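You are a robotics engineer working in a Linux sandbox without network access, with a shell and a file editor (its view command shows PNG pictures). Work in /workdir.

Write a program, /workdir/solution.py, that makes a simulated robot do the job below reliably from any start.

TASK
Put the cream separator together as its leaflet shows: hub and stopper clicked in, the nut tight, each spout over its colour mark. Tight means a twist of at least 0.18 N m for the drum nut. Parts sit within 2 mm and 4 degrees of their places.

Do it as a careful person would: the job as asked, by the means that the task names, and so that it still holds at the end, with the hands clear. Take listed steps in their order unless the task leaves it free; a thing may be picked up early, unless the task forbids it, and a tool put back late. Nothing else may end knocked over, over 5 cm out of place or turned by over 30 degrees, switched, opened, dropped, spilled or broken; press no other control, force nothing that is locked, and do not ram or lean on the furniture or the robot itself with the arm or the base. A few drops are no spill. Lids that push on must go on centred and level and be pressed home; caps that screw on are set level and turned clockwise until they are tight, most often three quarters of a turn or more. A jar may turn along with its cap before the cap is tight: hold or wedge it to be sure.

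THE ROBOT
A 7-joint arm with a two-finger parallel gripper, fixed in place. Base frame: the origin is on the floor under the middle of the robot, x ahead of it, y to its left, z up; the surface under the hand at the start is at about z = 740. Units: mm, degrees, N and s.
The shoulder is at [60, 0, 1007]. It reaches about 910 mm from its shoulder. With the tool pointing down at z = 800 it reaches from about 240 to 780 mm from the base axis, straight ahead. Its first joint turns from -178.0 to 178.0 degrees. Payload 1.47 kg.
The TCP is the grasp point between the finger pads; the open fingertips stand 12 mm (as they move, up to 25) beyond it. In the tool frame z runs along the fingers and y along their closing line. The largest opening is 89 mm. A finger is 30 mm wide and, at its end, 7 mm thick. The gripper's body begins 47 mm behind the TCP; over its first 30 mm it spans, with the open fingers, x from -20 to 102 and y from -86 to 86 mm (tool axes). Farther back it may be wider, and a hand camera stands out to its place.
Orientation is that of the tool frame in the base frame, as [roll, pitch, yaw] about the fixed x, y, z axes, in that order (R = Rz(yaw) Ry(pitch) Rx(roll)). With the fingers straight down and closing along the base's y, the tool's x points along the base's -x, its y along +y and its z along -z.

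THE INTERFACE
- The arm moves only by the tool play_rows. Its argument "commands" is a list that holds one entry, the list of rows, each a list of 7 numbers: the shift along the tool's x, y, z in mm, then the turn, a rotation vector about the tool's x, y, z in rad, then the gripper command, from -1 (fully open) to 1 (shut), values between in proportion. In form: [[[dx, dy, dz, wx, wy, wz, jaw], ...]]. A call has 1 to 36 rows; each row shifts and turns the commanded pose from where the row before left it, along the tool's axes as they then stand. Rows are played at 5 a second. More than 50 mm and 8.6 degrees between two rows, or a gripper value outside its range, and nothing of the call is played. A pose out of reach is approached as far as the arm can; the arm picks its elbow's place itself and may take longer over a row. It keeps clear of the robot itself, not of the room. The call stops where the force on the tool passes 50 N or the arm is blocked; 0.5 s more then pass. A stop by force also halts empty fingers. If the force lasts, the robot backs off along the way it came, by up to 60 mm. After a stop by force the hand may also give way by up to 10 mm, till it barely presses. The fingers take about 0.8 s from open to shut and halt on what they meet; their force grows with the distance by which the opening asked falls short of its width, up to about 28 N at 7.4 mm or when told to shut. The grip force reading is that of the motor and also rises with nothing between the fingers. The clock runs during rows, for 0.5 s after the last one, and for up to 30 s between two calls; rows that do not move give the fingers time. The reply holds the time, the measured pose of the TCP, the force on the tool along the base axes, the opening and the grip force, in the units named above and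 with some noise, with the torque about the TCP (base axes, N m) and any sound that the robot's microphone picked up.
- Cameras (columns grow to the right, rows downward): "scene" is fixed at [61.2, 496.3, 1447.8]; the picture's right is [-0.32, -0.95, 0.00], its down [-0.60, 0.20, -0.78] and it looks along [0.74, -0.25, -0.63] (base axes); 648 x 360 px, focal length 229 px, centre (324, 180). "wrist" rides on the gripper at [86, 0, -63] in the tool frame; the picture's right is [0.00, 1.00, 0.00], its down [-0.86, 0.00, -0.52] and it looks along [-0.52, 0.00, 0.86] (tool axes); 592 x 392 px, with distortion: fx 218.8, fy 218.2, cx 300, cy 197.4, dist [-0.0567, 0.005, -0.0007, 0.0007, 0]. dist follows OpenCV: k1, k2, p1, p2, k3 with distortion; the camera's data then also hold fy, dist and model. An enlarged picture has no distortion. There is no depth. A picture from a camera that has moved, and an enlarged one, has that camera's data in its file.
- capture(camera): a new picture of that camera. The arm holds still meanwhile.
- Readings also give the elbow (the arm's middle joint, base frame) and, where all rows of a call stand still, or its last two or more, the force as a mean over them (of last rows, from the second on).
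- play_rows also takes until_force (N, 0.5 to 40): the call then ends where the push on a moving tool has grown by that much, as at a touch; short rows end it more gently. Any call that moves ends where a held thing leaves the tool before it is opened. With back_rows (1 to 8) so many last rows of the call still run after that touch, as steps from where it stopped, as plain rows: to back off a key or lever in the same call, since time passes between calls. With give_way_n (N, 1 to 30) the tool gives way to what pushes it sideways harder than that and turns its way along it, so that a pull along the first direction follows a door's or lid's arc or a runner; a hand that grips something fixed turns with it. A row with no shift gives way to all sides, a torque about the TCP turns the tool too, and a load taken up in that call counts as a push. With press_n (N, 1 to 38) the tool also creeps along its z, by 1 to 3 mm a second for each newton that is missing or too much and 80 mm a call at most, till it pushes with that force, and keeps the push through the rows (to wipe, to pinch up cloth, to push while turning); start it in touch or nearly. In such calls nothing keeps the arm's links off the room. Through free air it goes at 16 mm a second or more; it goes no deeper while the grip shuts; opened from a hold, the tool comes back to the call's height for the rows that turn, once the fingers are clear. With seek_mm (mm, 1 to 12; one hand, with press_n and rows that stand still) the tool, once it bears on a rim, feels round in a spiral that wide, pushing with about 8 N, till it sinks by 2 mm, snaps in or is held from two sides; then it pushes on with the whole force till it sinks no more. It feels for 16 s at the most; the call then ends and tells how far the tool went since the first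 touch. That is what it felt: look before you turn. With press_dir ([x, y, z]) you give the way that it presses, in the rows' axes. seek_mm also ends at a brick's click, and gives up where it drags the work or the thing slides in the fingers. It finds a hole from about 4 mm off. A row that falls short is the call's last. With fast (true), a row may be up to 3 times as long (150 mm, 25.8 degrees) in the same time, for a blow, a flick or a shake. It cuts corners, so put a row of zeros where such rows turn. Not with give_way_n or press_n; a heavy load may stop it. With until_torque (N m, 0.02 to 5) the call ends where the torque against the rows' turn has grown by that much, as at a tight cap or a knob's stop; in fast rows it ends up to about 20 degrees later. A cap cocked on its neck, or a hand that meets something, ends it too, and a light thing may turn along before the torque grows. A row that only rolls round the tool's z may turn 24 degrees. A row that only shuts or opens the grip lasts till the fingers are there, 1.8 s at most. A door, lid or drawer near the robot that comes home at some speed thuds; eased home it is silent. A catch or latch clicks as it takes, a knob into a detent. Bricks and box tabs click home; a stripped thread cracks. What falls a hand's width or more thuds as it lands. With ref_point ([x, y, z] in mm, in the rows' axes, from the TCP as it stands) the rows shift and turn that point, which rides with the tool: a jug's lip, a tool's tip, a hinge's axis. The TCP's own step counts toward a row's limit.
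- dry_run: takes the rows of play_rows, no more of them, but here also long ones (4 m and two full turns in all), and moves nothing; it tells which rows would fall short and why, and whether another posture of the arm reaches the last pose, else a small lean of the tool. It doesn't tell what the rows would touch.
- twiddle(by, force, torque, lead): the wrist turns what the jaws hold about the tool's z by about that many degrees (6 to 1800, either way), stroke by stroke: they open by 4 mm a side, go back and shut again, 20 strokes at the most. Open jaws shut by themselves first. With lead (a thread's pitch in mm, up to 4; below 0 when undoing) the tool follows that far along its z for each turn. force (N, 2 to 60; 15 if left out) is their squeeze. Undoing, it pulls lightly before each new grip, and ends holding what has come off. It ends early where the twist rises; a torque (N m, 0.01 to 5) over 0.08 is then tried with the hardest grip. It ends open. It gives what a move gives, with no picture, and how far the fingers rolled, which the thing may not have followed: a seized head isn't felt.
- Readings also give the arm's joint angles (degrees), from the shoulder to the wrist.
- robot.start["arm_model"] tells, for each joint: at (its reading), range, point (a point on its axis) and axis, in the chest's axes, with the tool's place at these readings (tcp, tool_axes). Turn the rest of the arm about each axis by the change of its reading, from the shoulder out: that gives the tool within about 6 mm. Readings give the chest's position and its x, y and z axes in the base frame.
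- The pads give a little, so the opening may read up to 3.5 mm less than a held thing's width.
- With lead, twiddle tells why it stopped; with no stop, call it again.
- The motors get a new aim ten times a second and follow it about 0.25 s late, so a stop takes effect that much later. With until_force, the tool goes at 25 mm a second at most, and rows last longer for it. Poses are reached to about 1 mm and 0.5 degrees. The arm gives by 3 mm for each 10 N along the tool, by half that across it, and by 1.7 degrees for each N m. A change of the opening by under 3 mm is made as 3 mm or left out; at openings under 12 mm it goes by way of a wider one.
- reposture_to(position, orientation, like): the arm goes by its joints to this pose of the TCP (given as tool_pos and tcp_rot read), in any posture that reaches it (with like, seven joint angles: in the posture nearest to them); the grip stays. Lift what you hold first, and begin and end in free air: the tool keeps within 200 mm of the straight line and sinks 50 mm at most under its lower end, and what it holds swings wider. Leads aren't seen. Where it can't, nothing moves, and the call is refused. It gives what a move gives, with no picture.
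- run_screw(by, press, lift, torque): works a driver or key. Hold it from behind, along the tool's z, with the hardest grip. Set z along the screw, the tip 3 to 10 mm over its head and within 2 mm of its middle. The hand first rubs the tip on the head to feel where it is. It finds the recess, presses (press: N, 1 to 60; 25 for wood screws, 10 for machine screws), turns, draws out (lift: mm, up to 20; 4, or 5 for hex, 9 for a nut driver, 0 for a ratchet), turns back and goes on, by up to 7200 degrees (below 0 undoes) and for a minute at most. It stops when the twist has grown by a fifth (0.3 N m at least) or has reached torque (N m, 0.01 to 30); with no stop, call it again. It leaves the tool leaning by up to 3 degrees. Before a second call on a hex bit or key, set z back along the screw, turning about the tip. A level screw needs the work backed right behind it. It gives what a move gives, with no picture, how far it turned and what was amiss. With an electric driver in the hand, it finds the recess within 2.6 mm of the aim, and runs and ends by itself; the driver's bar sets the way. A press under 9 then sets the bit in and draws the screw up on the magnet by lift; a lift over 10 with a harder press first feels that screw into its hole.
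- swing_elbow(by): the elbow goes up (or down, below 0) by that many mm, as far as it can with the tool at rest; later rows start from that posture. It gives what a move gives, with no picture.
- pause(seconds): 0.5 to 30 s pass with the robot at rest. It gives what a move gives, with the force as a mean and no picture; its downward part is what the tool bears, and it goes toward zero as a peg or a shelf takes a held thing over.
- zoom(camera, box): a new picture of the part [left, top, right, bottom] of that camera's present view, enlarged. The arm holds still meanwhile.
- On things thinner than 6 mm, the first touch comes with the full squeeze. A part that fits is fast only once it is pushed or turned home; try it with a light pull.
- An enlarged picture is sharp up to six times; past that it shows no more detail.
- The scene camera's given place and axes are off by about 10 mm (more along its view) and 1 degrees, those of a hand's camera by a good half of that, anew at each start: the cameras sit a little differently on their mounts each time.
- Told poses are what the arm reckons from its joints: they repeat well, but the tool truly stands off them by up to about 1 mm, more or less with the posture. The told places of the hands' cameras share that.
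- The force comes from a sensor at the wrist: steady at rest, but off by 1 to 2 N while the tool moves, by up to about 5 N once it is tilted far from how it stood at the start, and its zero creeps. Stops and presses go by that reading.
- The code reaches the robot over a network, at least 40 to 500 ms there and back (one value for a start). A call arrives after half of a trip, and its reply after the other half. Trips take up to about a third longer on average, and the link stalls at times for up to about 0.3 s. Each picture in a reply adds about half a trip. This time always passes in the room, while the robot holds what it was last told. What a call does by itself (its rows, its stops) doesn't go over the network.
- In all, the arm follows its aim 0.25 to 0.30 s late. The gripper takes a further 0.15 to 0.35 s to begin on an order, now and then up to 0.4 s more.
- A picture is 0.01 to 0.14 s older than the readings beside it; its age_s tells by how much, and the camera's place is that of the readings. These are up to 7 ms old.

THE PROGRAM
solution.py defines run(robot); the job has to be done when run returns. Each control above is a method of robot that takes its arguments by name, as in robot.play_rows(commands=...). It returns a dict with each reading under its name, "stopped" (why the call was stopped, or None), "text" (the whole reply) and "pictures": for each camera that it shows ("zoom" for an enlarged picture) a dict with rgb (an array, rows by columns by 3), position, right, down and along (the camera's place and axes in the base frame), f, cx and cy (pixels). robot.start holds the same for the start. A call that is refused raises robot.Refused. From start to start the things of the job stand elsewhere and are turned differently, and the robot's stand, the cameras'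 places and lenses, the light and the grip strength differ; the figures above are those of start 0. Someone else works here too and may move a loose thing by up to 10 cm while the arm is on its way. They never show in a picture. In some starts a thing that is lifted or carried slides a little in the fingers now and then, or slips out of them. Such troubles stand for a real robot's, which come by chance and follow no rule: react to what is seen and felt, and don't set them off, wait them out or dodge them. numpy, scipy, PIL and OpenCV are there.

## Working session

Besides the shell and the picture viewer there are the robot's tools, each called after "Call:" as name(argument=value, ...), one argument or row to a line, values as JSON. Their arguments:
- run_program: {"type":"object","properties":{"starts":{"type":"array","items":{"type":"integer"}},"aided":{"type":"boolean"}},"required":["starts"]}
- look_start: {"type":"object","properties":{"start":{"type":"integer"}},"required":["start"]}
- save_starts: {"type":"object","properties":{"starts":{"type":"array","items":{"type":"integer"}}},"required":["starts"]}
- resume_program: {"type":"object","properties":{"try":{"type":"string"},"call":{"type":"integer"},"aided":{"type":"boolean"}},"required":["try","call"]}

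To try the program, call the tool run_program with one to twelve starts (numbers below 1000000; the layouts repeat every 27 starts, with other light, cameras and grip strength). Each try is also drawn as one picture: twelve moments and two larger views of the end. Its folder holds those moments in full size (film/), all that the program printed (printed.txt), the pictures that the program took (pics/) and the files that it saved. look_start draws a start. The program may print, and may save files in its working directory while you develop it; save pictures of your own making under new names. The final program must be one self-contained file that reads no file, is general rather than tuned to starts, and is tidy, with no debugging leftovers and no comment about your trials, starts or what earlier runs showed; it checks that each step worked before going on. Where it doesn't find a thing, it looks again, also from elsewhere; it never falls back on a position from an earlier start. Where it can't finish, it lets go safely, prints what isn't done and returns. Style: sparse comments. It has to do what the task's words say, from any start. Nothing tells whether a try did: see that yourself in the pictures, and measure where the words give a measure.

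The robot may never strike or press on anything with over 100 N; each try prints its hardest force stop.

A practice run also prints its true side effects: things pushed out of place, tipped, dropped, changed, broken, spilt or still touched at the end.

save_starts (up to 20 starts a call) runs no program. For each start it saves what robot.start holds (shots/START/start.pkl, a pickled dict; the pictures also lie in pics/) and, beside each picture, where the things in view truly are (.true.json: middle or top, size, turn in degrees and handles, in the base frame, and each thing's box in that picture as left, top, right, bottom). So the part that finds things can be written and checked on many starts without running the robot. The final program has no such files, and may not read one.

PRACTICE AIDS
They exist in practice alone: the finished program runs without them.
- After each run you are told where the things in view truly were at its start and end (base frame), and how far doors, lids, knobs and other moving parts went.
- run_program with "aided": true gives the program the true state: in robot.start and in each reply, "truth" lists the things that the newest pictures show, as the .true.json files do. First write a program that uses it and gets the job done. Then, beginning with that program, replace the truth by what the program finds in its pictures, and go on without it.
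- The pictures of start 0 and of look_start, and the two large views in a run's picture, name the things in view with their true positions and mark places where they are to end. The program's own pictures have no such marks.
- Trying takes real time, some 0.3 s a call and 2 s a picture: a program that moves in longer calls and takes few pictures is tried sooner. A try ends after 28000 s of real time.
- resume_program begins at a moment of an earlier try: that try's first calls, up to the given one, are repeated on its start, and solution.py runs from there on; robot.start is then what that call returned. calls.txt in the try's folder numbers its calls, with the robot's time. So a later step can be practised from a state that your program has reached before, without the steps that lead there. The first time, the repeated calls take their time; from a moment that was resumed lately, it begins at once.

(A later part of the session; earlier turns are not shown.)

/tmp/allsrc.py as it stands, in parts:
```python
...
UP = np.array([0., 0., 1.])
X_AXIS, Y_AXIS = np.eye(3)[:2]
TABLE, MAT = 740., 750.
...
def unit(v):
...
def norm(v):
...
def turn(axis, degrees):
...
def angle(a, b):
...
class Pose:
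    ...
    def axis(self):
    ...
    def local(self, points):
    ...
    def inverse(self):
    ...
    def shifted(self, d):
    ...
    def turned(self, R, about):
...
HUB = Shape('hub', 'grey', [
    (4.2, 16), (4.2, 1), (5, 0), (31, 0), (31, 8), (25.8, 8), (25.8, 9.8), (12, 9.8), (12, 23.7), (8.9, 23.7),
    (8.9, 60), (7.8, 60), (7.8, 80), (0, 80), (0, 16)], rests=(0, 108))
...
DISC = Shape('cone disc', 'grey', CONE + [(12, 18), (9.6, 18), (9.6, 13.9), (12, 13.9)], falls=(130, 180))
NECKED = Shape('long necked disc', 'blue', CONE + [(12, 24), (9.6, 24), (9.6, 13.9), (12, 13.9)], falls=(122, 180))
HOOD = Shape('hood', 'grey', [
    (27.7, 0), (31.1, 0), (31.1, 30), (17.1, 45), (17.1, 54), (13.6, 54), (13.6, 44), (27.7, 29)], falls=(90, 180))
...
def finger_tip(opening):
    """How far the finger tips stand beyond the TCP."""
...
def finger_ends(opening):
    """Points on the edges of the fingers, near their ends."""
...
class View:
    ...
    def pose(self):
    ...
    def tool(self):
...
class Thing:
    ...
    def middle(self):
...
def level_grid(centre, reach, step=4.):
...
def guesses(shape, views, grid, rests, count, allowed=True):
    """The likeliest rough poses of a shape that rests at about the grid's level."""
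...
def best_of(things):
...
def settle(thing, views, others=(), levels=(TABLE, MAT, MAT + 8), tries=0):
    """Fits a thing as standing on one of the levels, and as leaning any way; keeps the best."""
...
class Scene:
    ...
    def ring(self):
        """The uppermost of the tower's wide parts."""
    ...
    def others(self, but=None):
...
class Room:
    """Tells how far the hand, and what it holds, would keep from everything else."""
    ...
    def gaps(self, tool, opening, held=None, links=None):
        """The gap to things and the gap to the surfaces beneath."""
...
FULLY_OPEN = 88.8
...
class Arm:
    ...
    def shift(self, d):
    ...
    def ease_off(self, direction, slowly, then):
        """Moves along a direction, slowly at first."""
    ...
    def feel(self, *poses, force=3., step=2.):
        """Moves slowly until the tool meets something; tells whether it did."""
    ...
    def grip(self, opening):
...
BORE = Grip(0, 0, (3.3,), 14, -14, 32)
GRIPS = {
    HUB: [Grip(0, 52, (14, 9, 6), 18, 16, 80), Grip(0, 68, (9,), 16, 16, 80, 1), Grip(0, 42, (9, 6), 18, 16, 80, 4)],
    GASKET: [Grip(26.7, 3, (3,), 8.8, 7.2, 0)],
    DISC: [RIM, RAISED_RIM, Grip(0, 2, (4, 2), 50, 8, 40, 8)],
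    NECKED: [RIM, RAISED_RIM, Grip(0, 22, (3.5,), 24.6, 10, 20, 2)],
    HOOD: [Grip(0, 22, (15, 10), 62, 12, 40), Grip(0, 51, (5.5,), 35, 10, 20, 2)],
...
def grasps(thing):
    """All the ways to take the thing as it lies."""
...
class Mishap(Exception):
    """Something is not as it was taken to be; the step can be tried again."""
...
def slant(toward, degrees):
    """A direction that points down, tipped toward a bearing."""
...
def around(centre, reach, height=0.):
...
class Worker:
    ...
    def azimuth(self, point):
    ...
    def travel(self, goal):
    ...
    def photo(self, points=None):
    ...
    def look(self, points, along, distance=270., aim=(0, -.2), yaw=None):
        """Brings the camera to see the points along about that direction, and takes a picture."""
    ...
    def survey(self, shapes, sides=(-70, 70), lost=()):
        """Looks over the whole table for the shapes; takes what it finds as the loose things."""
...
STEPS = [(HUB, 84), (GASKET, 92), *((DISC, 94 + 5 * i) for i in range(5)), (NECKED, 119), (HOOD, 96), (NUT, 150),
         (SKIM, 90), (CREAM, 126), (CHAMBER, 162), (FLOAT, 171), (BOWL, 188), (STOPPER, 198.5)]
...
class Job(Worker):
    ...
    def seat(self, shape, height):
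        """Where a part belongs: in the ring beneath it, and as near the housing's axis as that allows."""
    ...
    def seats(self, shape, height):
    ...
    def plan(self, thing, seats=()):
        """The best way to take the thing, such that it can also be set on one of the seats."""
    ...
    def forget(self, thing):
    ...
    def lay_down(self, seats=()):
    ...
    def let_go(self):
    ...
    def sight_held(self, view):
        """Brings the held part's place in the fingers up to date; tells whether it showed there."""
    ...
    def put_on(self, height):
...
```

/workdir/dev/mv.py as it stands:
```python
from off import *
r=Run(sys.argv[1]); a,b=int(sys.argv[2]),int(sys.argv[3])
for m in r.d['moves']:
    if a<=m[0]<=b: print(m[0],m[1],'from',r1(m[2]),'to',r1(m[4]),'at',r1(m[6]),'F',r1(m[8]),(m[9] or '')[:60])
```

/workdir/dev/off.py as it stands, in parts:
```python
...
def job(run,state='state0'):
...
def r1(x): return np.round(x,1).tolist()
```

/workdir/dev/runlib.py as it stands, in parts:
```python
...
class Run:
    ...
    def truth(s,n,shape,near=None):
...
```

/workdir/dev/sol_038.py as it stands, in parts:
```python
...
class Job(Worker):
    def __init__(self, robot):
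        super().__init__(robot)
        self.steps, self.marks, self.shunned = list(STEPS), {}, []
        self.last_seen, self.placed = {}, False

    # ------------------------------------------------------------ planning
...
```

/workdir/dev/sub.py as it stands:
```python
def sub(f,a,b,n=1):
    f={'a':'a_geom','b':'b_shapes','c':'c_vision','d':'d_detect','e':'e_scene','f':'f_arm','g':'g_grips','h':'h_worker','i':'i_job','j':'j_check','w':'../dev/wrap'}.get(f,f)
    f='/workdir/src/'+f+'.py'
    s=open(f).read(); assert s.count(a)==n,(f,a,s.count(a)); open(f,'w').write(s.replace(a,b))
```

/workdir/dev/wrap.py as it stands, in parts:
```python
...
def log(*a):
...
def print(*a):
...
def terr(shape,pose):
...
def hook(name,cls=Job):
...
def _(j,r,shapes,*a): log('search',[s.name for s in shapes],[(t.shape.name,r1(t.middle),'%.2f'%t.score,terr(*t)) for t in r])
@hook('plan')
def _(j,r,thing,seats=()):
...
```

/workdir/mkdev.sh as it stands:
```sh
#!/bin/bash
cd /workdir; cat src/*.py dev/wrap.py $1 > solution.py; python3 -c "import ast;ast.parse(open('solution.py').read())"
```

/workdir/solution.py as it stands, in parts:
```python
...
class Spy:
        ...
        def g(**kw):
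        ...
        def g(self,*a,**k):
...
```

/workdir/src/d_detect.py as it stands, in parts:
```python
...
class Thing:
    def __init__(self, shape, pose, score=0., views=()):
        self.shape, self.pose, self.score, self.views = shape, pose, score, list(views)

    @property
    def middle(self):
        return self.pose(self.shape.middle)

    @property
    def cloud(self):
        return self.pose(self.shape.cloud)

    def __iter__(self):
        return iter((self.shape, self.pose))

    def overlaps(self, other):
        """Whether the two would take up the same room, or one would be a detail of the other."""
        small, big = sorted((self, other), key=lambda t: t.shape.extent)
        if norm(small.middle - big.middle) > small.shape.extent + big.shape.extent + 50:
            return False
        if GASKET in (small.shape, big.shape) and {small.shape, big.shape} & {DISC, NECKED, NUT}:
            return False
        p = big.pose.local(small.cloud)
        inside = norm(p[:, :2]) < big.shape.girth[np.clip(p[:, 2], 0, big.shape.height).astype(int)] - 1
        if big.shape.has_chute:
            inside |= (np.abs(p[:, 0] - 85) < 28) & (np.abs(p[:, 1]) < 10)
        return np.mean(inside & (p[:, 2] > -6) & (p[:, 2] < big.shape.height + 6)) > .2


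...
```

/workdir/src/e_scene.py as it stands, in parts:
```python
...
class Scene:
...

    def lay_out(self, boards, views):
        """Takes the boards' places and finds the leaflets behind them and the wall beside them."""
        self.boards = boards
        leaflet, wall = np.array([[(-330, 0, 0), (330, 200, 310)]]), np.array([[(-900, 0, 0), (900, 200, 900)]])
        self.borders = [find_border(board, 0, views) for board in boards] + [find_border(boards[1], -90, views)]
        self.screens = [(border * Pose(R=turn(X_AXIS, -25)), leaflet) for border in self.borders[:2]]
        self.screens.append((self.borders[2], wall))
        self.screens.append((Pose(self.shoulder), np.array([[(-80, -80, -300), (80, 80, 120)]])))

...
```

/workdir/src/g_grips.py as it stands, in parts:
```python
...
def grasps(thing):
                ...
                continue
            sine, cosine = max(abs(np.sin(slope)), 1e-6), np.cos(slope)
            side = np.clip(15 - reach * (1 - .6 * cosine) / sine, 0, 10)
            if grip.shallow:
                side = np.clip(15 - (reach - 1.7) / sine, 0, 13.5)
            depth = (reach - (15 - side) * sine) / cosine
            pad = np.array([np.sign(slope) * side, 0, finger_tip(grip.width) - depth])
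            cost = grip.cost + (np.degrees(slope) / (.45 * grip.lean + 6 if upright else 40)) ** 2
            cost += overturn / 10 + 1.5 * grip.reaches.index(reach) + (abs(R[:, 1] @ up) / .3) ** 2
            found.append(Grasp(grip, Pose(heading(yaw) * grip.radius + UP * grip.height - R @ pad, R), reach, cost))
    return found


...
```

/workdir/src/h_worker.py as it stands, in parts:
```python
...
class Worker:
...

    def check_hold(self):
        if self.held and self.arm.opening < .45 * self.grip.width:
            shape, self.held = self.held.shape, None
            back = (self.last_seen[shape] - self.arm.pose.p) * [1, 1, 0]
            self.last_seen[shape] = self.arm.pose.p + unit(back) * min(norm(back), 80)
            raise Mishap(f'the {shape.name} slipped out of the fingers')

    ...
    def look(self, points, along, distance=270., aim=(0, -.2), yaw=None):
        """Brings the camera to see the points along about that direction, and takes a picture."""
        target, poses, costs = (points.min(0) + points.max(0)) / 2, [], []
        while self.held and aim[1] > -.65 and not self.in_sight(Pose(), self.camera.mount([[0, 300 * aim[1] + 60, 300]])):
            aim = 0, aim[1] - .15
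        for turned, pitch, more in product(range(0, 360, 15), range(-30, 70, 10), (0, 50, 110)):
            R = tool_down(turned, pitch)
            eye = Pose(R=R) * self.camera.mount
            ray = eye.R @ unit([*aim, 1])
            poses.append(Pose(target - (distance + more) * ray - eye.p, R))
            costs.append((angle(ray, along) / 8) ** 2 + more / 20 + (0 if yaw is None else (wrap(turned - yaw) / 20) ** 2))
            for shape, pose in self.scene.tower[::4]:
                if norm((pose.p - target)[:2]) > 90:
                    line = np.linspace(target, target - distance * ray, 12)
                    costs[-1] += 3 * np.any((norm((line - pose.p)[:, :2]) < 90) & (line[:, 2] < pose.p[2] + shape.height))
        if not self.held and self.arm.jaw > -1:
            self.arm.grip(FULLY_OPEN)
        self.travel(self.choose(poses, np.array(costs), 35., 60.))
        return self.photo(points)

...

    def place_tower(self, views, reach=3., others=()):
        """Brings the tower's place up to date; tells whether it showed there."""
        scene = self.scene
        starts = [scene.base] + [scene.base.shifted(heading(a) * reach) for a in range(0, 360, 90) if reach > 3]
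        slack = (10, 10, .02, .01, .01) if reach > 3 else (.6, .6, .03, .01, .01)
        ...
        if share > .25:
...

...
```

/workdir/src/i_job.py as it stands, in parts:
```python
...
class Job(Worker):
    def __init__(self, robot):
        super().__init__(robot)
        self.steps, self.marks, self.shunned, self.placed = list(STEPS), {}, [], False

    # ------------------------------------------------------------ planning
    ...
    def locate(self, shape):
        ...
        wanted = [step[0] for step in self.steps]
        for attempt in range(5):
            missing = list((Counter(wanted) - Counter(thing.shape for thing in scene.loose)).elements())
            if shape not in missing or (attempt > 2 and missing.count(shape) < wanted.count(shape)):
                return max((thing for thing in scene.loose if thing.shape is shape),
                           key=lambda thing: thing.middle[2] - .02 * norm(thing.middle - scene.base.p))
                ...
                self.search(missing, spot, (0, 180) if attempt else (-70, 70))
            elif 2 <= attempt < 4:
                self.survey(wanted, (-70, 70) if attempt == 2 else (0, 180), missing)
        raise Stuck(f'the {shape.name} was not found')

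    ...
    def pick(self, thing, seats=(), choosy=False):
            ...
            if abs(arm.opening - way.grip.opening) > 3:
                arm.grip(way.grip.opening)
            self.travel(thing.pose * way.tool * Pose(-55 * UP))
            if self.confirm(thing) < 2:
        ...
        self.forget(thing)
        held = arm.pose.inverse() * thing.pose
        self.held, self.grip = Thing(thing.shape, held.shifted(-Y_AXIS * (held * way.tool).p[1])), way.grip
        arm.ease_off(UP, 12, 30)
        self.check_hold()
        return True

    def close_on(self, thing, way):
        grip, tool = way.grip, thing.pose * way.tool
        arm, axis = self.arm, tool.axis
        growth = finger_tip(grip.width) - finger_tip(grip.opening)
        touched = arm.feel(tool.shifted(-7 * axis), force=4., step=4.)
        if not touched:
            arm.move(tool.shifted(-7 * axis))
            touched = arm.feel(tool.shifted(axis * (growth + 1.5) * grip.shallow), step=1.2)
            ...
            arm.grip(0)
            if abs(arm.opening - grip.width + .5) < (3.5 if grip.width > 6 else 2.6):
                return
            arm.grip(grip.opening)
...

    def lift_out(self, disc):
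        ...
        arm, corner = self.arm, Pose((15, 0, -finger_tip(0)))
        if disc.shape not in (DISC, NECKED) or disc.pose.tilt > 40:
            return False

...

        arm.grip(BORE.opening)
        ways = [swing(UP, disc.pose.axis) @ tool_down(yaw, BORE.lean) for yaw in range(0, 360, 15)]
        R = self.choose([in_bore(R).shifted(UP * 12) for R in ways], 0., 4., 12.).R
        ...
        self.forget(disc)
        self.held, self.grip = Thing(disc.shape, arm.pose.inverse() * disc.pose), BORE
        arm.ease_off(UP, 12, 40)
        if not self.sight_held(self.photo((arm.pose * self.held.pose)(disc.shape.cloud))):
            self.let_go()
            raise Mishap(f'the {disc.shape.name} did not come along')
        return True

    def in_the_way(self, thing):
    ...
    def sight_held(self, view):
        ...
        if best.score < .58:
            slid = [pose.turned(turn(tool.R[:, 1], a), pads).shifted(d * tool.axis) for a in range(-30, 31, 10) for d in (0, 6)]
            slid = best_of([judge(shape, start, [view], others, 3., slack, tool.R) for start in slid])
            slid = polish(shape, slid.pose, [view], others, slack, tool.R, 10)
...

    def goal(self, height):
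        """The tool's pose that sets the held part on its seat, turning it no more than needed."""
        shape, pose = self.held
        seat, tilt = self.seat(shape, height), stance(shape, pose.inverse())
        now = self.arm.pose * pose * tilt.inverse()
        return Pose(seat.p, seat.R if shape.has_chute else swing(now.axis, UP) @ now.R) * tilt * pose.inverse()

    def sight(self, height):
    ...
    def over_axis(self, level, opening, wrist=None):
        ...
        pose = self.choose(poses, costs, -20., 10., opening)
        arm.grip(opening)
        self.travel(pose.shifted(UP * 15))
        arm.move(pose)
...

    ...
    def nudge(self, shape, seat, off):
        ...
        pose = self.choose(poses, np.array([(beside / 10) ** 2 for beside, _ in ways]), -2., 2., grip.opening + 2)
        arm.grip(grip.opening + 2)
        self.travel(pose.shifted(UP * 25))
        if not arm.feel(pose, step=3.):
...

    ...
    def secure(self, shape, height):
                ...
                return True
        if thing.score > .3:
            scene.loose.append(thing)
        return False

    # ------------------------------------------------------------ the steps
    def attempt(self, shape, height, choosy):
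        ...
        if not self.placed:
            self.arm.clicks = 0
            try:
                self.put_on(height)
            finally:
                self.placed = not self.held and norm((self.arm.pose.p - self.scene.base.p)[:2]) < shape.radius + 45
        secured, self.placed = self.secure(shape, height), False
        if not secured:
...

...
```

```bash
cd /workdir; cat > /tmp/e.py <<'E'
from sub import sub
# grips
sub('g','''    @property
    def shallow(self):''','''    def fits(self, opening):
        """Whether fingers that stand so far apart can be holding the part by this grip."""
        return abs(opening - self.width + .5) < (3.5 if self.width > 6 else 2.6)

    @property
    def shallow(self):''')
sub('g','''            cost += overturn / 10 + 1.5 * grip.reaches.index(reach) + (abs(R[:, 1] @ up) / .3) ** 2
''','''            cost += overturn / 10 + 1.5 * grip.reaches.index(reach) + (abs(R[:, 1] @ up) / .3) ** 2
            cost += (reach < 3) * np.clip(1.5 * abs(lean) - 6, 0, 9)
''')
# worker
sub('h','''    def check_hold(self):''','''    def open_to(self, opening):
        """Sets the empty fingers' opening, rising first to where they meet nothing."""
        arm, room = self.arm, Room(self.scene)
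        widths = np.linspace(arm.opening, opening, 5)[1:]
        rise = next((z for z in range(0, 120, 15) if all(room.gaps(arm.pose.shifted(UP * z), w)[0] > 1 for w in widths)), 0)
        if rise:
            arm.shift(UP * rise)
        arm.grip(opening)

    def check_hold(self):''')
sub('h','''            self.arm.grip(FULLY_OPEN)''','''            self.open_to(FULLY_OPEN)''')
sub('h','''    def place_tower(self, views, reach=3., others=()):''','''    def search_tower(self, shape, height):
        """Looks for a part that hangs on the tower or lies in it; it can't be lower on the axis than its seat."""
        scene, things = self.scene, []
        points = around(scene.base.p + UP * 70, 50 + shape.radius, scene.top - 70 + shape.height)
        views = [self.look(points, slant(self.azimuth(scene.base.p) + side, 25), 230.) for side in (125, -125)]
        self.place_tower(views)
        for level in np.arange(scene.top, scene.ring[1].p[2] + scene.ring[0].height - 40, -20):
            grid = level_grid(scene.base.p + UP * level, 48)
            for guess in guesses(shape, views, grid, {0, 25, 50, *shape.rests, *shape.falls}, 3):
                things.append(settle(guess, views, scene.others(), ()))
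        return [thing for thing in things if thing.score > .3 and not scene.under_seat(thing, height)]

    def place_tower(self, views, reach=3., others=()):''')
sub('e','''    def lay_out(self, boards, views):''','''    def under_seat(self, thing, height):
        """Whether the thing would be inside what is already built, up to that height."""
        d = thing.middle - self.base(thing.shape.middle + UP * height)
        return norm(d[:2]) < 15 and d[2] < -3

    def lay_out(self, boards, views):''')
# job
sub('i','''        for attempt in range(5):
            missing = list((Counter(wanted) - Counter(thing.shape for thing in scene.loose)).elements())
            if shape not in missing or (attempt > 2 and missing.count(shape) < wanted.count(shape)):
''','''        for attempt in range(6):
            missing = list((Counter(wanted) - Counter(thing.shape for thing in scene.loose)).elements())
            if shape not in missing or (attempt > 3 and missing.count(shape) < wanted.count(shape)):
''')
sub('i','''            elif 2 <= attempt < 4:
                self.survey(wanted, (-70, 70) if attempt == 2 else (0, 180), missing)
''','''            elif attempt == 2 and spot is not None:
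                scene.loose += sorted(self.search_tower(*self.steps[0]), key=lambda thing: thing.score)[-1:]
            elif 3 <= attempt < 5:
                self.survey(wanted, (-70, 70) if attempt == 3 else (0, 180), missing)
''')
sub('i','''                arm.grip(way.grip.opening)
            self.travel(thing.pose * way.tool''','''                self.open_to(way.grip.opening)
            self.travel(thing.pose * way.tool''')
sub('i','''        held = arm.pose.inverse() * thing.pose
        self.held, self.grip = Thing(thing.shape, held.shifted(-Y_AXIS * (held * way.tool).p[1])), way.grip
        arm.ease_off(UP, 12, 30)
        self.check_hold()
        return True
''','''        held = arm.pose.inverse() * thing.pose
        self.hold(thing.shape, held.shifted(-Y_AXIS * (held * way.tool).p[1]), way.grip)
        arm.ease_off(UP, 12, 30)
        self.check_hold()
        if not way.grip.fits(arm.opening):
            arm.feel(arm.pose.shifted(-UP * 30))
            self.let_go()
            raise Mishap(f'the {thing.shape.name} slid in the fingers')
        return True

    def hold(self, shape, pose, grip):
        self.held, self.as_taken, self.grip = Thing(shape, pose), pose, grip
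''')
sub('i','''            if abs(arm.opening - grip.width + .5) < (3.5 if grip.width > 6 else 2.6):
''','''            if grip.fits(arm.opening):
''')
sub('i','''        if disc.shape not in (DISC, NECKED) or disc.pose.tilt > 40:''','''        if disc.shape not in (DISC, NECKED) or disc.pose.tilt > 40 or disc.middle[2] > TABLE + 80:''')
sub('i','''        arm.grip(BORE.opening)
''','''        self.open_to(BORE.opening)
''')
sub('i','''        self.held, self.grip = Thing(disc.shape, arm.pose.inverse() * disc.pose), BORE
''','''        self.hold(disc.shape, arm.pose.inverse() * disc.pose, BORE)
''')
sub('i','''            slid = [pose.turned(turn(tool.R[:, 1], a), pads).shifted(d * tool.axis) for a in range(-30, 31, 10) for d in (0, 6)]
''','''            down = unit(tool.axis - UP)
            slid = [start.turned(turn(tool.R[:, 1], a), pads).shifted(d * down)
                    for start, slides in ((pose, (0, 6)), (tool * self.as_taken, range(0, 26, 5)))
                    for a in range(-30, 31, 10) for d in slides]
''')
sub('i','''        shape, pose = self.held
        view = self.photo(np.vstack([(self.arm.pose * pose)''','''        shape, pose = self.held
        if not self.grip.fits(self.arm.opening):
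            self.lay_down()
            raise Mishap(f'the {shape.name} slid in the fingers')
        view = self.photo(np.vstack([(self.arm.pose * pose)''')
sub('i','''        arm.grip(opening)
        self.travel(pose''','''        self.open_to(opening)
        self.travel(pose''',3)
sub('i','''        arm.grip(grip.opening + 2)
        self.travel(pose.shifted(UP * 25))''','''        self.open_to(grip.opening + 2)
        self.travel(pose.shifted(UP * 25))''')
sub('i','''        if thing.score > .3:
            scene.loose.append(thing)
        return False
''','''        things = [thing] * (thing.score > .3 and not scene.under_seat(thing, height))
        if not things or thing.score < .5:
            things += self.search_tower(shape, height)
        if things:
            scene.loose.append(best_of(things))
        return False
''')
sub('i','''            self.arm.clicks = 0
            try:
                self.put_on(height)
            finally:
                self.placed = not self.held and norm((self.arm.pose.p - self.scene.base.p)[:2]) < shape.radius + 45
''','''            self.arm.clicks, loose = 0, len(self.scene.loose)
            try:
                self.put_on(height)
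            finally:
                over_tower = norm((self.arm.pose.p - self.scene.base.p)[:2]) < shape.radius + 45
                self.placed = over_tower and not self.held and len(self.scene.loose) == loose
''')
sub('i','''            self.let_go()
        arm.shift(UP * 60)
''','''            self.let_go()
        arm.grip(arm.opening + 8)
        arm.shift(UP * 60)
''')
sub('i','''        self.steps, self.marks, self.shunned, self.placed = list(STEPS), {}, [], False
''','''        self.steps, self.marks, self.shunned = list(STEPS), {}, []
        self.as_taken, self.placed = None, False
''')
sub('w','''@hook('plan')''','''@hook('search_tower')
def _(j,r,shape,h): log('search_tower',shape.name,[(r1(t.middle-j.scene.base.p),'%.2f'%t.score,terr(*t)) for t in sorted(r,key=lambda t:-t.score)[:2]])
@hook('plan')''')
E
./py /tmp/e.py; ./mkdev.sh; cat > /tmp/t.py <<'E'
from off import *
import time
R=Run('061_start16'); j=job('061_start16','state196'); s=j.scene
vs=[R[254],R[256]]; it=iter(vs); j.look=lambda *a,**k:next(it)
t0=time.time()
r=j.search_tower(DISC,104); print(time.time()-t0)
for t in sorted(r,key=lambda t:-t.score): print(r1(t.middle),'%.2f'%t.score,'%.0f'%t.pose.tilt)
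print([(t['centre'],t['tilt']) for t in R.pics[256][2] if t['name']=='cone disc'])
t=best_of(r); s.loose.append(t); w,c=j.plan(t,j.seats(DISC,104)); print(w and (w.grip,w.reach,angle(w.tool.axis,-UP)),c)
R=Run('061_start10'); j=job('061_start10','state297'); s=j.scene; h=[t for t in s.loose if t.shape is HOOD][0]; s.loose.remove(h)
m=[m for m in R.d['moves'] if m[0]<=305][-1]; tool=Pose(m[6],m[7]); j.hold(HOOD,tool.inverse()*h.pose,GRIPS[HOOD][0])
for n in (308,310,314,320):
    t0=time.time(); j.sight_held(R[n]); p=R[n].tool*j.held.pose; print(n,r1(p(HOOD.middle)-R.truth(n,HOOD).middle),'%.1f'%p.tilt,R.truth(n,HOOD).score,'%.1f s'%(time.time()-t0))
E
./py /tmp/t.py; cat dev/tools.py | head -5
```

```text
5.714226245880127
[440.1, -32.5, 894.7] 0.84 54
[438.7, -35.0, 854.1] 0.40 138
[443.6, -23.4, 868.2] 0.37 47
[429.7, -43.4, 902.8] 0.37 119
[423.2, -55.2, 917.3] 0.35 50
[422.9, -48.3, 918.6] 0.34 123
[431.5, -35.5, 875.2] 0.33 145
[429.8, -42.0, 888.9] 0.31 35
[428.5, -38.5, 899.8] 0.30 35
[([372.0, 425.0, 757.0], 21), ([439.0, -35.0, 849.0], 0), ([441.0, -32.0, 895.0], 54), ([440.0, -35.0, 844.0], 0), ([455.0, 390.0, 759.0], 0)]
(Grip(radius=0, height=1.4, reaches=(10, 8), width=50, slack=10, lean=0, cost=2), 10, np.float64(29.999999999999993)) 6.533028021914264
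308 [0.4, -1.0, -1.3] 0.4 0 2.5 s
310 [-0.3, -0.7, -1.7] 15.7 16 0.6 s
314 [-0.6, -0.9, -1.7] 13.1 14 0.6 s
320 [0.6, -1.2, -1.6] 3.0 3 0.6 s
import sys, pickle, glob, time
import numpy as np, cv2
def load_src():
    g={}
    code=''.join(open(f).read() for f in sorted(glob.glob('/workdir/src/*.py')))
```

```bash
cd /workdir; cat > /tmp/e.py <<'E'
from sub import sub
sub('h',"thing.score > .3 and not scene.under_seat","thing.score > .48 and not scene.under_seat")
E
./py /tmp/e.py; cat > /tmp/tw.py <<'E'
RESUME='/workdir/runs/061_start16/state196.pkl'
def tweak(j):
    j.placed=True; j.steps=j.steps[:2]; j.aim_spouts=lambda:None
    t=min(j.scene.loose,key=lambda t:norm(t.middle-[355,302,759])); j.forget(t)
    j.arm.jaw=1.
E
./mkdev.sh /tmp/tw.py; dev/lg 061_start11 72 135 | cut -c1-170 | grep -v "^\[[0-9]*\] \(milk\|cream\|skim\|float\|stopper\|nut\|gasket\)"; dev/lg 061_start15 72 125 | cut -c1-170 | grep -i "hub\|laid\|held\|gripp"
```

```text
[75] tower True 0.20 [458.5,60.7,739.1] err [0.5,-0.3,-0.8] tilt 0.0/0
[75] survey; boards [([496.2,339.7],-90.0),([529.2,-205.9],-92.8)] screens [[11.5,285.5],[-20.5,250.9],[334.1,5.2]]
[75] long necked disc [385.8,382.7,770.0] 0.71 err [0.8,-0.3,-0.0] tilt 0.0/0
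[75] hood [653.6,315.7,777.0] 0.62 err [0.6,-0.3,-0.0] tilt 0.0/0
[75] cone disc [485.9,210.8,766.2] 0.68 err [0.9,-0.2,-0.8] tilt 0.1/0
[75] cone disc [571.8,322.8,758.3] 0.67 err [0.8,-0.2,-0.7] tilt 0.1/0
[75] cone disc [526.9,391.6,758.4] 0.63 err [0.9,-0.4,-0.6] tilt 0.1/0
[75] cone disc [473.8,521.4,754.3] 0.59 err [0.8,0.4,-0.7] tilt 14.7/15
[75] cone disc [384.2,297.4,767.0] 0.58 err [1.2,-0.6,-0.0] tilt 0.0/0
[75] hub [777.9,-42.5,766.3] 0.29 err [140.9,-245.5,1.3] tilt 107.1/100
[75] plan hub None
[75] plan hub None
[75] !! Trying again: there is no way to take the hub.
[79] search ['hub'] []
[83] search ['hub'] []
[119] tower True 0.33 [458.6,60.4,739.1] err [0.6,-0.6,-0.8] tilt 0.0/0
[119] survey; boards [([496.3,339.6],-90.0),([529.1,-206.4],-92.7)] screens [[11.8,285.4],[-20.7,251.1],[333.6,4.9]]
[119] hub [638.1,202.6,764.3] 0.62 err [1.1,-0.4,-0.7] tilt 100.3/100
[119] long necked disc [385.6,382.6,770.0] 0.73 err [0.6,-0.4,-0.0] tilt 0.0/0
[119] hood [653.8,315.7,777.0] 0.63 err [0.8,-0.3,-0.0] tilt 0.0/0
[119] cone disc [486.1,210.6,767.0] 0.68 err [1.1,-0.4,-0.0] tilt 0.0/0
[119] cone disc [473.3,521.0,754.9] 0.62 err [0.3,0.0,-0.1] tilt 14.8/15
[119] cone disc [384.3,297.2,767.0] 0.61 err [1.3,-0.8,-0.0] tilt 0.0/0
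[119] cone disc [571.9,322.8,759.0] 0.60 err [0.9,-0.2,-0.0] tilt 0.0/0
[119] cone disc [526.8,391.8,759.0] 0.58 err [0.8,-0.2,0.0] tilt 0.0/0
[119] plan hub cost 4.1 w 18 lean 90 tool tilt 10 [629.4,214.9,780.4]
[122] confirm hub moved 0.2 0.58 err [1.0,-0.6,-0.9] tilt 100.2/100
[126] gripped w 17.9 reach 9 short -0.4
[129] held 0.59 shift [-0.1,0.1,-0.1] turn 1.0 err [0.4,-0.5,-0.5] tilt 0.9/0
[129] tower False 0.00 [458.6,60.4,739.1] err [0.6,-0.6,-0.8] tilt 0.0/0
[133] tower True 0.57 [458.5,60.5,739.1] err [0.5,-0.5,-0.8] tilt 0.0/0
[133] gauge [(-38,39),(51,39)] err [0.2,-0.4,-0.8] 
[135] held 0.62 shift [0.1,0.0,-0.1] turn 0.2 err [0.6,-0.6,-0.1] tilt 0.4/1
[135] tower False 0.00 [458.2,60.6,739.1] err [0.2,-0.4,-0.8] tilt 0.0/0
[74] hub [431.6,546.5,758.8] 0.52 err [-1.4,-0.5,-0.2] tilt 107.5/108
[74] plan hub cost 23.1 w 18 lean 96 tool tilt 16 [433.9,541.7,779.3]
[74] plan hub cost 4.8 w 18 lean 102 tool tilt 13 [428.9,532.9,775.2]
[74] plan hub cost 4.8 w 18 lean 102 tool tilt 13 [428.9,532.9,775.2]
[78] confirm hub moved 0.4 0.55 err [-1.1,-0.3,-0.0] tilt 107.5/108
[82] gripped w 18.1 reach 6 short 0.3
[84] held 0.89 shift [-0.5,-0.1,0.7] turn 0.4 err [-1.6,-0.7,-1.1] tilt 107.7/108
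[84] plan hub cost 8.4 w 18 lean 84 tool tilt 24 [410.0,497.0,779.1]
[89] laid [398.1,490.7,831.2] tool tilt 6
[89] plan hub cost 8.4 w 18 lean 84 tool tilt 24 [410.0,497.0,779.1]
[94] confirm hub moved 2.6 0.66 err [-0.4,0.1,-1.2] tilt 107.8/108
[94] plan hub cost 8.4 w 18 lean 84 tool tilt 24 [410.1,499.3,778.1]
[97] confirm hub moved 0.1 0.65 err [-0.4,0.1,-1.3] tilt 107.9/108
[103] !! Trying again: the fingers did not get round the hub.
[108] search ['hub'] [('hub',[411.3,503.9,764.1],'0.32','err [-3.7,2.9,4.1] tilt 107.1/108')]
[108] plan hub cost 11.4 w 18 lean 90 tool tilt 17 [397.7,496.7,779.9]
[112] confirm hub moved 7.2 0.67 err [0.0,-0.1,-1.3] tilt 107.9/108
[112] plan hub cost 9.9 w 18 lean 90 tool tilt 30 [407.4,505.7,776.1]
[115] confirm hub moved 0.3 0.62 err [-0.2,-0.2,-1.3] tilt 107.9/108
[119] gripped w 18.1 reach 9 short -0.9
[123] held 0.66 shift [-0.4,0.1,-1.6] turn 2.0 err [-0.2,-0.3,0.4] tilt 1.8/0
```

Call:
resume_program(
  try="061_start16",
  call=233,
  aided=true,
)

```text
start 16: the program ran to its end; ended at 684 s after 75 calls; force stops 0; side effects: none; picture: runs/062_start16/film.png
truly, at the start (base frame, mm): separator housing middle [440.0, -35.0, 790.0], turned -90.0 degrees; rubber gasket middle [327.0, 206.0, 760.0], turned -85.0 degrees; cone disc middle [372.0, 424.0, 758.0], turned 100.0 degrees; cone disc middle [468.0, 311.0, 759.0], turned 116.0 degrees; cone disc middle [356.0, 303.0, 759.0], turned -126.0 degrees; cone disc middle [469.0, 111.0, 759.0], turned 157.0 degrees; cone disc middle [455.0, 390.0, 759.0], turned -165.0 degrees; long necked disc middle [277.0, 238.0, 762.0], turned -88.0 degrees; drum hood middle [558.0, 207.0, 777.0], turned -124.0 degrees; skim milk spout middle [379.0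, -227.0, 771.0], turned 46.0 degrees; cream spout middle [345.0, -386.0, 771.0], turned -12.0 degrees; float chamber middle [590.0, 358.0, 765.0], turned -73.0 degrees; hollow float middle [612.0, -469.0, 756.0], turned 100.0 degrees; milk bowl middle [602.0, -245.0, 783.0], turned -15.0 degrees; drum hub middle [569.0, 119.0, 765.0], turned -174.0 degrees; drum nut middle [304.0, 78.0, 755.0], turned -23.0 degrees
truly, at the end (base frame, mm): separator housing middle [440.0, -35.0, 790.0], turned -90.0 degrees; rubber gasket middle [440.0, -35.0, 834.0], turned -106.0 degrees; cone disc middle [372.0, 425.0, 757.0], turned 101.0 degrees; cone disc middle [440.0, -35.0, 849.0], turned 59.0 degrees; cone disc middle [440.0, -35.0, 854.0], turned 180.0 degrees; cone disc middle [440.0, -35.0, 844.0], turned 170.0 degrees; cone disc middle [440.0, -35.0, 859.0], turned 135.0 degrees; long necked disc middle [277.0, 238.0, 762.0], turned -89.0 degrees; drum hood middle [558.0, 208.0, 777.0], turned -124.0 degrees; skim milk spout middle [379.0, -227.0, 771.0], turned 46.0 degrees; cream spout middle [345.0, -386.0, 771.0], turned -12.0 degrees; float chamber middle [590.0, 358.0, 765.0], turned -73.0 degrees; hollow float middle [612.0, -469.0, 756.0], turned 100.0 degrees; milk bowl middle [602.0, -245.0, 783.0], turned -15.0 degrees; drum hub middle [440.0, -35.0, 864.0], turned -112.0 degrees; drum nut middle [304.0, 77.0, 754.0], turned -24.0 degrees
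The cream separator is put together.
```

```bash
cd /workdir; dev/lg 062_start16 | grep -v "tower True" | cut -c1-190
```

```text
[5] touch 122.0 +44.3
[9] touch 122.0 +43.6
[13] touch 122.0 +44.1
[23] inspect False 0.60 [-1.8,1.1,-8.4] err [-1.5,1.4,-0.2] tilt 6.1/0 views 2
[27] search_tower cone disc [([0.6,2.8,155.7],'0.78','err [-1.5,-0.9,-0.1] tilt 53.7/54')]
[27] !! Trying again: the cone disc does not sit right.
[27] plan cone disc cost 6.6 w 50 lean 36 tool tilt 20 [441.1,-34.8,906.2]
[30] confirm cone disc moved 0.2 0.79 err [-1.4,-0.8,-0.2] tilt 53.7/54
[34] gripped w 48.4 reach 10 short -0.3
[37] held 0.77 shift [-0.0,0.1,0.2] turn 0.8 err [-0.4,-0.2,-1.2] tilt 1.0/1
[39] held 0.85 shift [0.2,0.0,-0.1] turn 0.1 err [-1.1,0.1,-0.3] tilt 0.1/0
[41] lowered True [[0.5,-0.0,9.4]] F [0.8,0.0,-0.6] w 48.4
[49] touch 122.0 +1.1
[50] == MOUNTED cone disc 104 call 50
[50] plan cone disc cost 5.5 w 50 lean 4 tool tilt 4 [445.4,389.3,773.6]
[53] confirm cone disc moved 0.3 0.87 err [-0.5,-0.4,-0.0] tilt 0.0/0
[57] gripped w 48.4 reach 2 short 0.5
[60] held 0.76 shift [-0.9,-0.1,0.8] turn 0.4 err [-0.8,-1.3,-1.3] tilt 0.2/0
[62] held 0.79 shift [-0.1,-0.0,0.1] turn 0.1 err [-0.3,-0.7,-0.7] tilt 0.2/0
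[64] lowered True [[-0.1,0.3,20.5]] F [-0.3,-0.3,0.1] w 48.4
[72] touch 127.0 +0.2
[73] == MOUNTED cone disc 109 call 73
[73] !! The cream separator is put together.
[75] end,real 629 s
```

```bash
cd /workdir; ./py dev/mv.py 061_start15 96 104 | cut -c1-230; grep -a -n "did not get round the hub" -B6 runs/055_start18/log.txt | cut -c1-200;  n=$(grep -a "did not get round the hub" runs/055_start18/log.txt | head -1 | sed 's/.*| *\([0-9]*\)\].*/\1/'); ./py dev/mv.py 055_start18 $((n-7)) $n | cut -c1-230; python3 dev/mont.py /tmp/m.png 2 @0.7 runs/061_start15/o097*.jpg runs/061_start15/o115*.jpg
```

```text
96 feel from [390.7, 487.7, 843.8] to [391.1, 487.8, 828.4] at [391.1, 488.2, 828.6] F [0.6, 0.4, -0.1] 
98 feel from [391.1, 488.2, 828.6] to [407.6, 497.9, 784.4] at [407.6, 498.2, 784.5] F [0.6, 0.5, -0.2] 
99 move from [407.6, 498.2, 784.5] to [407.6, 497.9, 784.4] at [407.5, 498.1, 784.6] F [0.5, 0.4, -0.2] 
100 feel from [407.5, 498.1, 784.6] to [410.0, 499.4, 778.0] at [410.7, 499.3, 777.4] F [0.8, 0.3, -0.3] 
103 move from [410.7, 499.2, 777.6] to [391.1, 487.9, 828.1] at [391.0, 487.6, 828.3] F [0.9, 0.5, -0.6] 
26-[ 203| 85]   gripped w 18.0 reach 6 short 0.1 q [-12, 49, 31, 86, -13, 49, -17]
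27-[ 206| 87]   held 0.81 shift [-0.0, -0.0, -0.2] turn 0.1 err [-0.8, 1.6, -1.0] tilt 107.7/107
28-[ 206| 87]   plan hub cost 8.2 w 18 lean 84 tool tilt 24 [640.3, -10.1, 779.1] q [-1, 29, 0, 118, 45, 17, 107]
29-[ 230| 92]   laid [644.9, -7.5, 759.8]
30-[ 230| 92]   plan hub cost 8.2 w 18 lean 84 tool tilt 24 [640.3, -10.1, 779.1] q [-1, 29, 0, 118, 45, 17, 107]
31-[ 250| 97]   confirm hub moved 1.9 0.65 err [0.8, 1.4, -0.3] tilt 108.3/108
32:[ 263|103] !! Trying again: the fingers did not get round the hub.
96 feel from [620.7, -21.6, 844.5] to [621.0, -21.4, 829.3] at [620.8, -21.3, 829.3] F [-0.2, -0.9, -0.8] 
98 feel from [620.8, -21.3, 829.3] to [637.7, -9.8, 785.3] at [637.3, -10.7, 785.2] F [-0.4, -0.9, -0.5] 
99 move from [637.3, -10.7, 785.2] to [637.7, -9.8, 785.3] at [637.0, -10.6, 785.5] F [-0.5, -0.7, -0.5] 
100 feel from [637.0, -10.6, 785.5] to [640.2, -8.3, 779.0] at [639.9, -9.0, 778.9] F [-0.2, -0.7, -0.4] 
103 move from [639.8, -9.0, 778.9] to [620.6, -20.0, 829.1] at [619.8, -20.7, 828.7] F [-0.1, -0.5, -0.9] 
```

View /tmp/m.png

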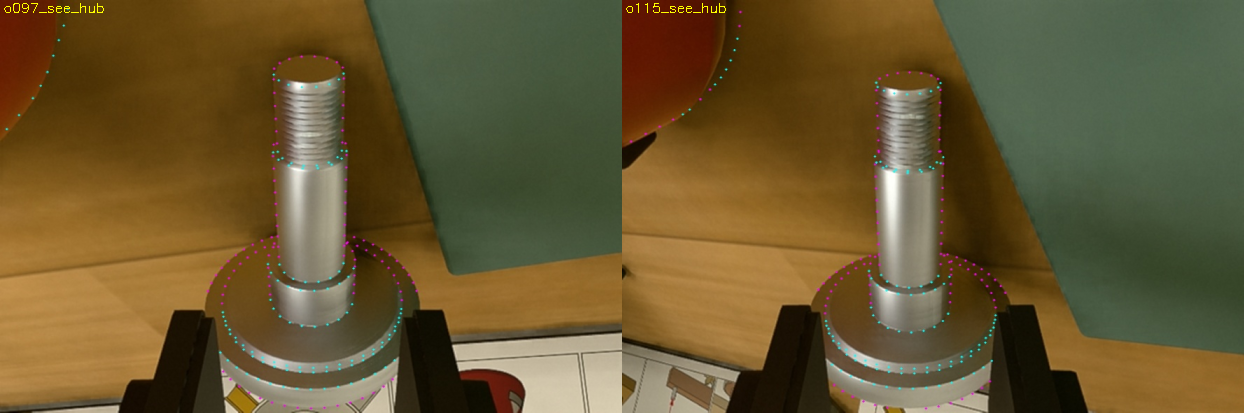

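```bash
cd /workdir; cat > /tmp/t.py <<'E'
from off import *
for run,n,n2 in (('061_start15',97,106),('055_start18',97,106)):
    R=Run(run)
    for k in sorted(R.pics):
        if n<=k<=n2+3: print(k,[(t['centre'],t['yaw'],t['tilt']) for t in R.pics[k][2] if t['name']=='drum hub'])
    m=[m for m in R.d['moves'] if m[0]==100][0]; T=Pose(m[6],m[7])
    print('ends z',np.round(T(finger_ends(34))[:,2].min(),1),np.round(T(finger_ends(18))[:,2].min(),1))
th=Thing(HUB,Pose((0,0,0),turn(Y_AXIS,108)))
for w in grasps(th):
    if w.grip.height==52 and abs(w.tool.R[2,1])<.01 and abs((th.pose*w.tool).R[2,1])<.01 and (th.pose*w.tool).axis@th.pose.axis<.5:
        T=w.tool; a=T.R[2]; p=T.local(np.array([0,0,52.])); o=[finger_tip(18)-(p[2]+(x-p[0])*a[2]/a[0]) for x in(-15,15)]
        if T.R[2,0]>0: print('lean %.0f tilt %.0f'%(angle(T.axis,-UP),angle((th.pose*T).axis,-UP)),w.reach,r1(p),r1(o),'%.1f'%w.cost)
E
./py /tmp/t.py | head -50; sed -n 98,104p runs/061_start15/calls.txt; grep -h -a -A2 "plan hub" runs/0{38,44,49,55,61}_*/log.txt | grep -a -A0 "xx"; for f in runs/0{44,49,55,61}_*/log.txt; do grep -a -B3 "gripped\|not get round the hub" $f | grep -a -A3 "plan hub" | grep -a "plan hub\|gripped\|round" | sed 's/.*lean/lean/; s/\[[-0-9][^|]*$//; s/.*gripped/g/; s/ q .*//' | tr '\n' ' '; echo; done | grep . | cut -c1-200
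```

```text
97 [([415.0, 502.0, 760.0], -166.0, 108)]
106 [([415.0, 501.0, 760.0], -155.0, 108)]
108 [([415.0, 501.0, 760.0], -155.0, 108)]
ends z 749.0 748.5
97 [([644.0, -7.0, 760.0], 152.0, 108)]
106 [([644.0, -6.0, 760.0], 149.0, 108)]
108 [([644.0, -6.0, 760.0], 149.0, 108)]
ends z 750.2 749.8
lean 48 tilt 60 14 [3.7, 0.0, 16.6] [-8.4, 18.6] 2.2
lean 48 tilt 60 9 [7.7, 0.0, 19.6] [-15.1, 12.0] 3.7
lean 48 tilt 60 6 [10.0, 0.0, 21.6] [-19.2, 7.8] 5.2
lean 54 tilt 54 14 [3.8, -0.0, 16.6] [-5.3, 16.5] 1.8
lean 54 tilt 54 9 [7.8, -0.0, 19.6] [-11.2, 10.6] 3.3
lean 54 tilt 54 6 [10.0, 0.0, 21.6] [-14.8, 7.0] 4.8
lean 60 tilt 48 14 [3.7, -0.0, 16.6] [-2.4, 14.9] 1.4
lean 60 tilt 48 9 [7.8, -0.0, 19.6] [-7.7, 9.6] 2.9
lean 60 tilt 48 6 [10.0, 0.0, 21.5] [-11.0, 6.3] 4.4
lean 66 tilt 42 14 [3.4, -0.0, 16.6] [0.2, 13.6] 1.1
lean 66 tilt 42 9 [7.5, 0.0, 19.6] [-4.6, 8.7] 2.6
lean 66 tilt 42 6 [10.0, 0.0, 21.4] [-7.6, 5.8] 4.1
lean 72 tilt 36 14 [2.7, -0.0, 16.6] [2.6, 12.4] 0.8
lean 72 tilt 36 9 [7.1, 0.0, 19.6] [-1.8, 8.0] 2.3
lean 72 tilt 36 6 [9.7, 0.0, 21.4] [-4.4, 5.3] 3.8
lean 78 tilt 30 14 [1.5, -0.0, 16.6] [4.9, 11.3] 0.6
lean 78 tilt 30 9 [6.4, 0.0, 19.6] [0.9, 7.2] 2.1
lean 78 tilt 30 6 [9.2, -0.0, 21.4] [-1.6, 4.8] 3.6
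lean 84 tilt 24 14 [0.0, 0.0, 16.3] [7.1, 10.2] 0.4
lean 84 tilt 24 9 [5.0, 0.0, 19.6] [3.3, 6.5] 1.9
lean 84 tilt 24 6 [8.3, 0.0, 21.4] [1.1, 4.3] 3.4
lean 90 tilt 18 14 [0.0, 0.0, 15.1] [9.8, 9.8] 0.2
lean 90 tilt 18 9 [2.5, -0.0, 19.6] [5.4, 5.4] 1.7
lean 90 tilt 18 6 [6.7, -0.0, 21.4] [3.6, 3.6] 3.2
lean 96 tilt 12 14 [-0.0, -0.0, 13.8] [12.7, 9.5] 0.1
lean 96 tilt 12 9 [0.0, 0.0, 18.9] [7.6, 4.4] 1.6
lean 96 tilt 12 6 [3.1, 0.0, 21.4] [5.5, 2.3] 3.1
lean 102 tilt 6 14 [-0.0, 0.0, 12.5] [15.7, 9.3] 0.0
lean 102 tilt 6 9 [-0.0, 0.0, 17.5] [10.7, 4.3] 1.5
lean 102 tilt 6 6 [-0.0, -0.0, 20.5] [7.6, 1.3] 3.0
lean 108 tilt 0 14 [0.0, 0.0, 11.0] [18.9, 9.1] 0.0
lean 108 tilt 0 9 [-0.0, 0.0, 16.0] [13.9, 4.1] 1.5
lean 108 tilt 0 6 [0.0, 0.0, 19.0] [10.9, 1.1] 3.0
lean 114 tilt 6 14 [0.0, 0.0, 12.5] [19.2, 5.8] 0.0
lean 114 tilt 6 9 [0.0, 0.0, 17.5] [14.2, 0.8] 1.5
lean 114 tilt 6 6 [-0.0, -0.0, 20.5] [11.1, -2.2] 3.0
lean 120 tilt 12 14 [-0.0, -0.0, 13.8] [19.8, 2.5] 0.1
lean 120 tilt 12 9 [0.0, -0.0, 18.9] [14.7, -2.6] 1.6
lean 120 tilt 12 6 [-3.1, -0.0, 21.4] [10.5, -6.8] 3.1
98 264.7 s play_rows
99 265.5 s play_rows
100 267.3 s play_rows
101 268.5 s play_rows
102 269.7 s play_rows
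103 271.7 s play_rows
104 273.4 s play_rows
lean 90 tool tilt 10  g w 18.0 short -0.3 
lean 96 tool tilt 4  g w 17.6 short -0.2 
lean 90 tool tilt 21  g w 17.6 short 1.0 
lean 84 tool tilt 16  g w 17.5 short 0.1 
lean 90 tool tilt 17  g w 17.8 short -0.0 
lean 78 tool tilt 22  g w 18.0 short -0.0 
lean 90 tool tilt 10  g w 18.0 short -0.2 
lean 78 tool tilt 25  g w 17.7 short -0.2 
lean 4 tool tilt 4  g w 17.6 short 0.3 
lean 96 tool tilt 37  [ 231| 86] !! Trying again: the fingers did not get round the hub. lean 96 tool tilt 37  [ 270|101] !! Trying again: the fingers did not get round the hub. lean 96 tool tilt 37  
lean 78 tool tilt 22  g w 18.0 short 0.0 
lean 90 tool tilt 18  g w 17.6 short -0.5 
lean 126 tool tilt 11  g w 17.6 short 0.4 lean 96 tool tilt 17  g w 18.0 short -0.3 
lean 16 tool tilt 16  g w 18.0 reach 14 short 0.2 
lean 16 tool tilt 16  g w 18.1 reach 14 short -0.7 
lean 96 tool tilt 12  g w 17.6 reach 14 short -0.0 
lean 102 tool tilt 13  g w 18.0 reach 6 short 0.1 lean 84 tool tilt 24  [ 263|103] !! Trying again: the fingers did not get round the hub. lean 84 tool tilt 24  g w 17.6 reach 6 short 0.0 
lean 84 tool tilt 20  g w 17.5 reach 6 short 0.6 
lean 16 tool tilt 16  g w 18.0 reach 14 short 0.2 
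lean 90 tool tilt 10  g w 17.9 reach 9 short -0.4 
lean 102 tool tilt 13  lean 102 tool tilt 13  g w 18.1 reach 6 short 0.3 lean 84 tool tilt 24  [ 272|103] !! Trying again: the fingers did not get round the hub. lean 90 tool tilt 30  g w 18.1 reach 9
lean 72 tool tilt 28  g w 17.6 reach 9 short 0.0 
lean 78 tool tilt 22  g w 18.0 reach 9 short -0.6 
lean 90 tool tilt 18  g w 17.6 reach 14 short 0.3 
lean 96 tool tilt 12  g w 17.6 reach 14 short 0.6 
lean 102 tool tilt 26  g w 18.0 reach 6 short 0.2 
```

```bash
cd /workdir; cat > /tmp/e.py <<'E'
from sub import sub
sub('w','''@hook('plan')''','''@hook('fits',Grip)
def _(g,r,w):
    if not r: log('  unfit',g.width,w)
@hook('plan')''')
E
./py /tmp/e.py; ./mkdev.sh; python3 -c "import ast;ast.parse(open('solution.py').read())"
```

```text
(no output)
```

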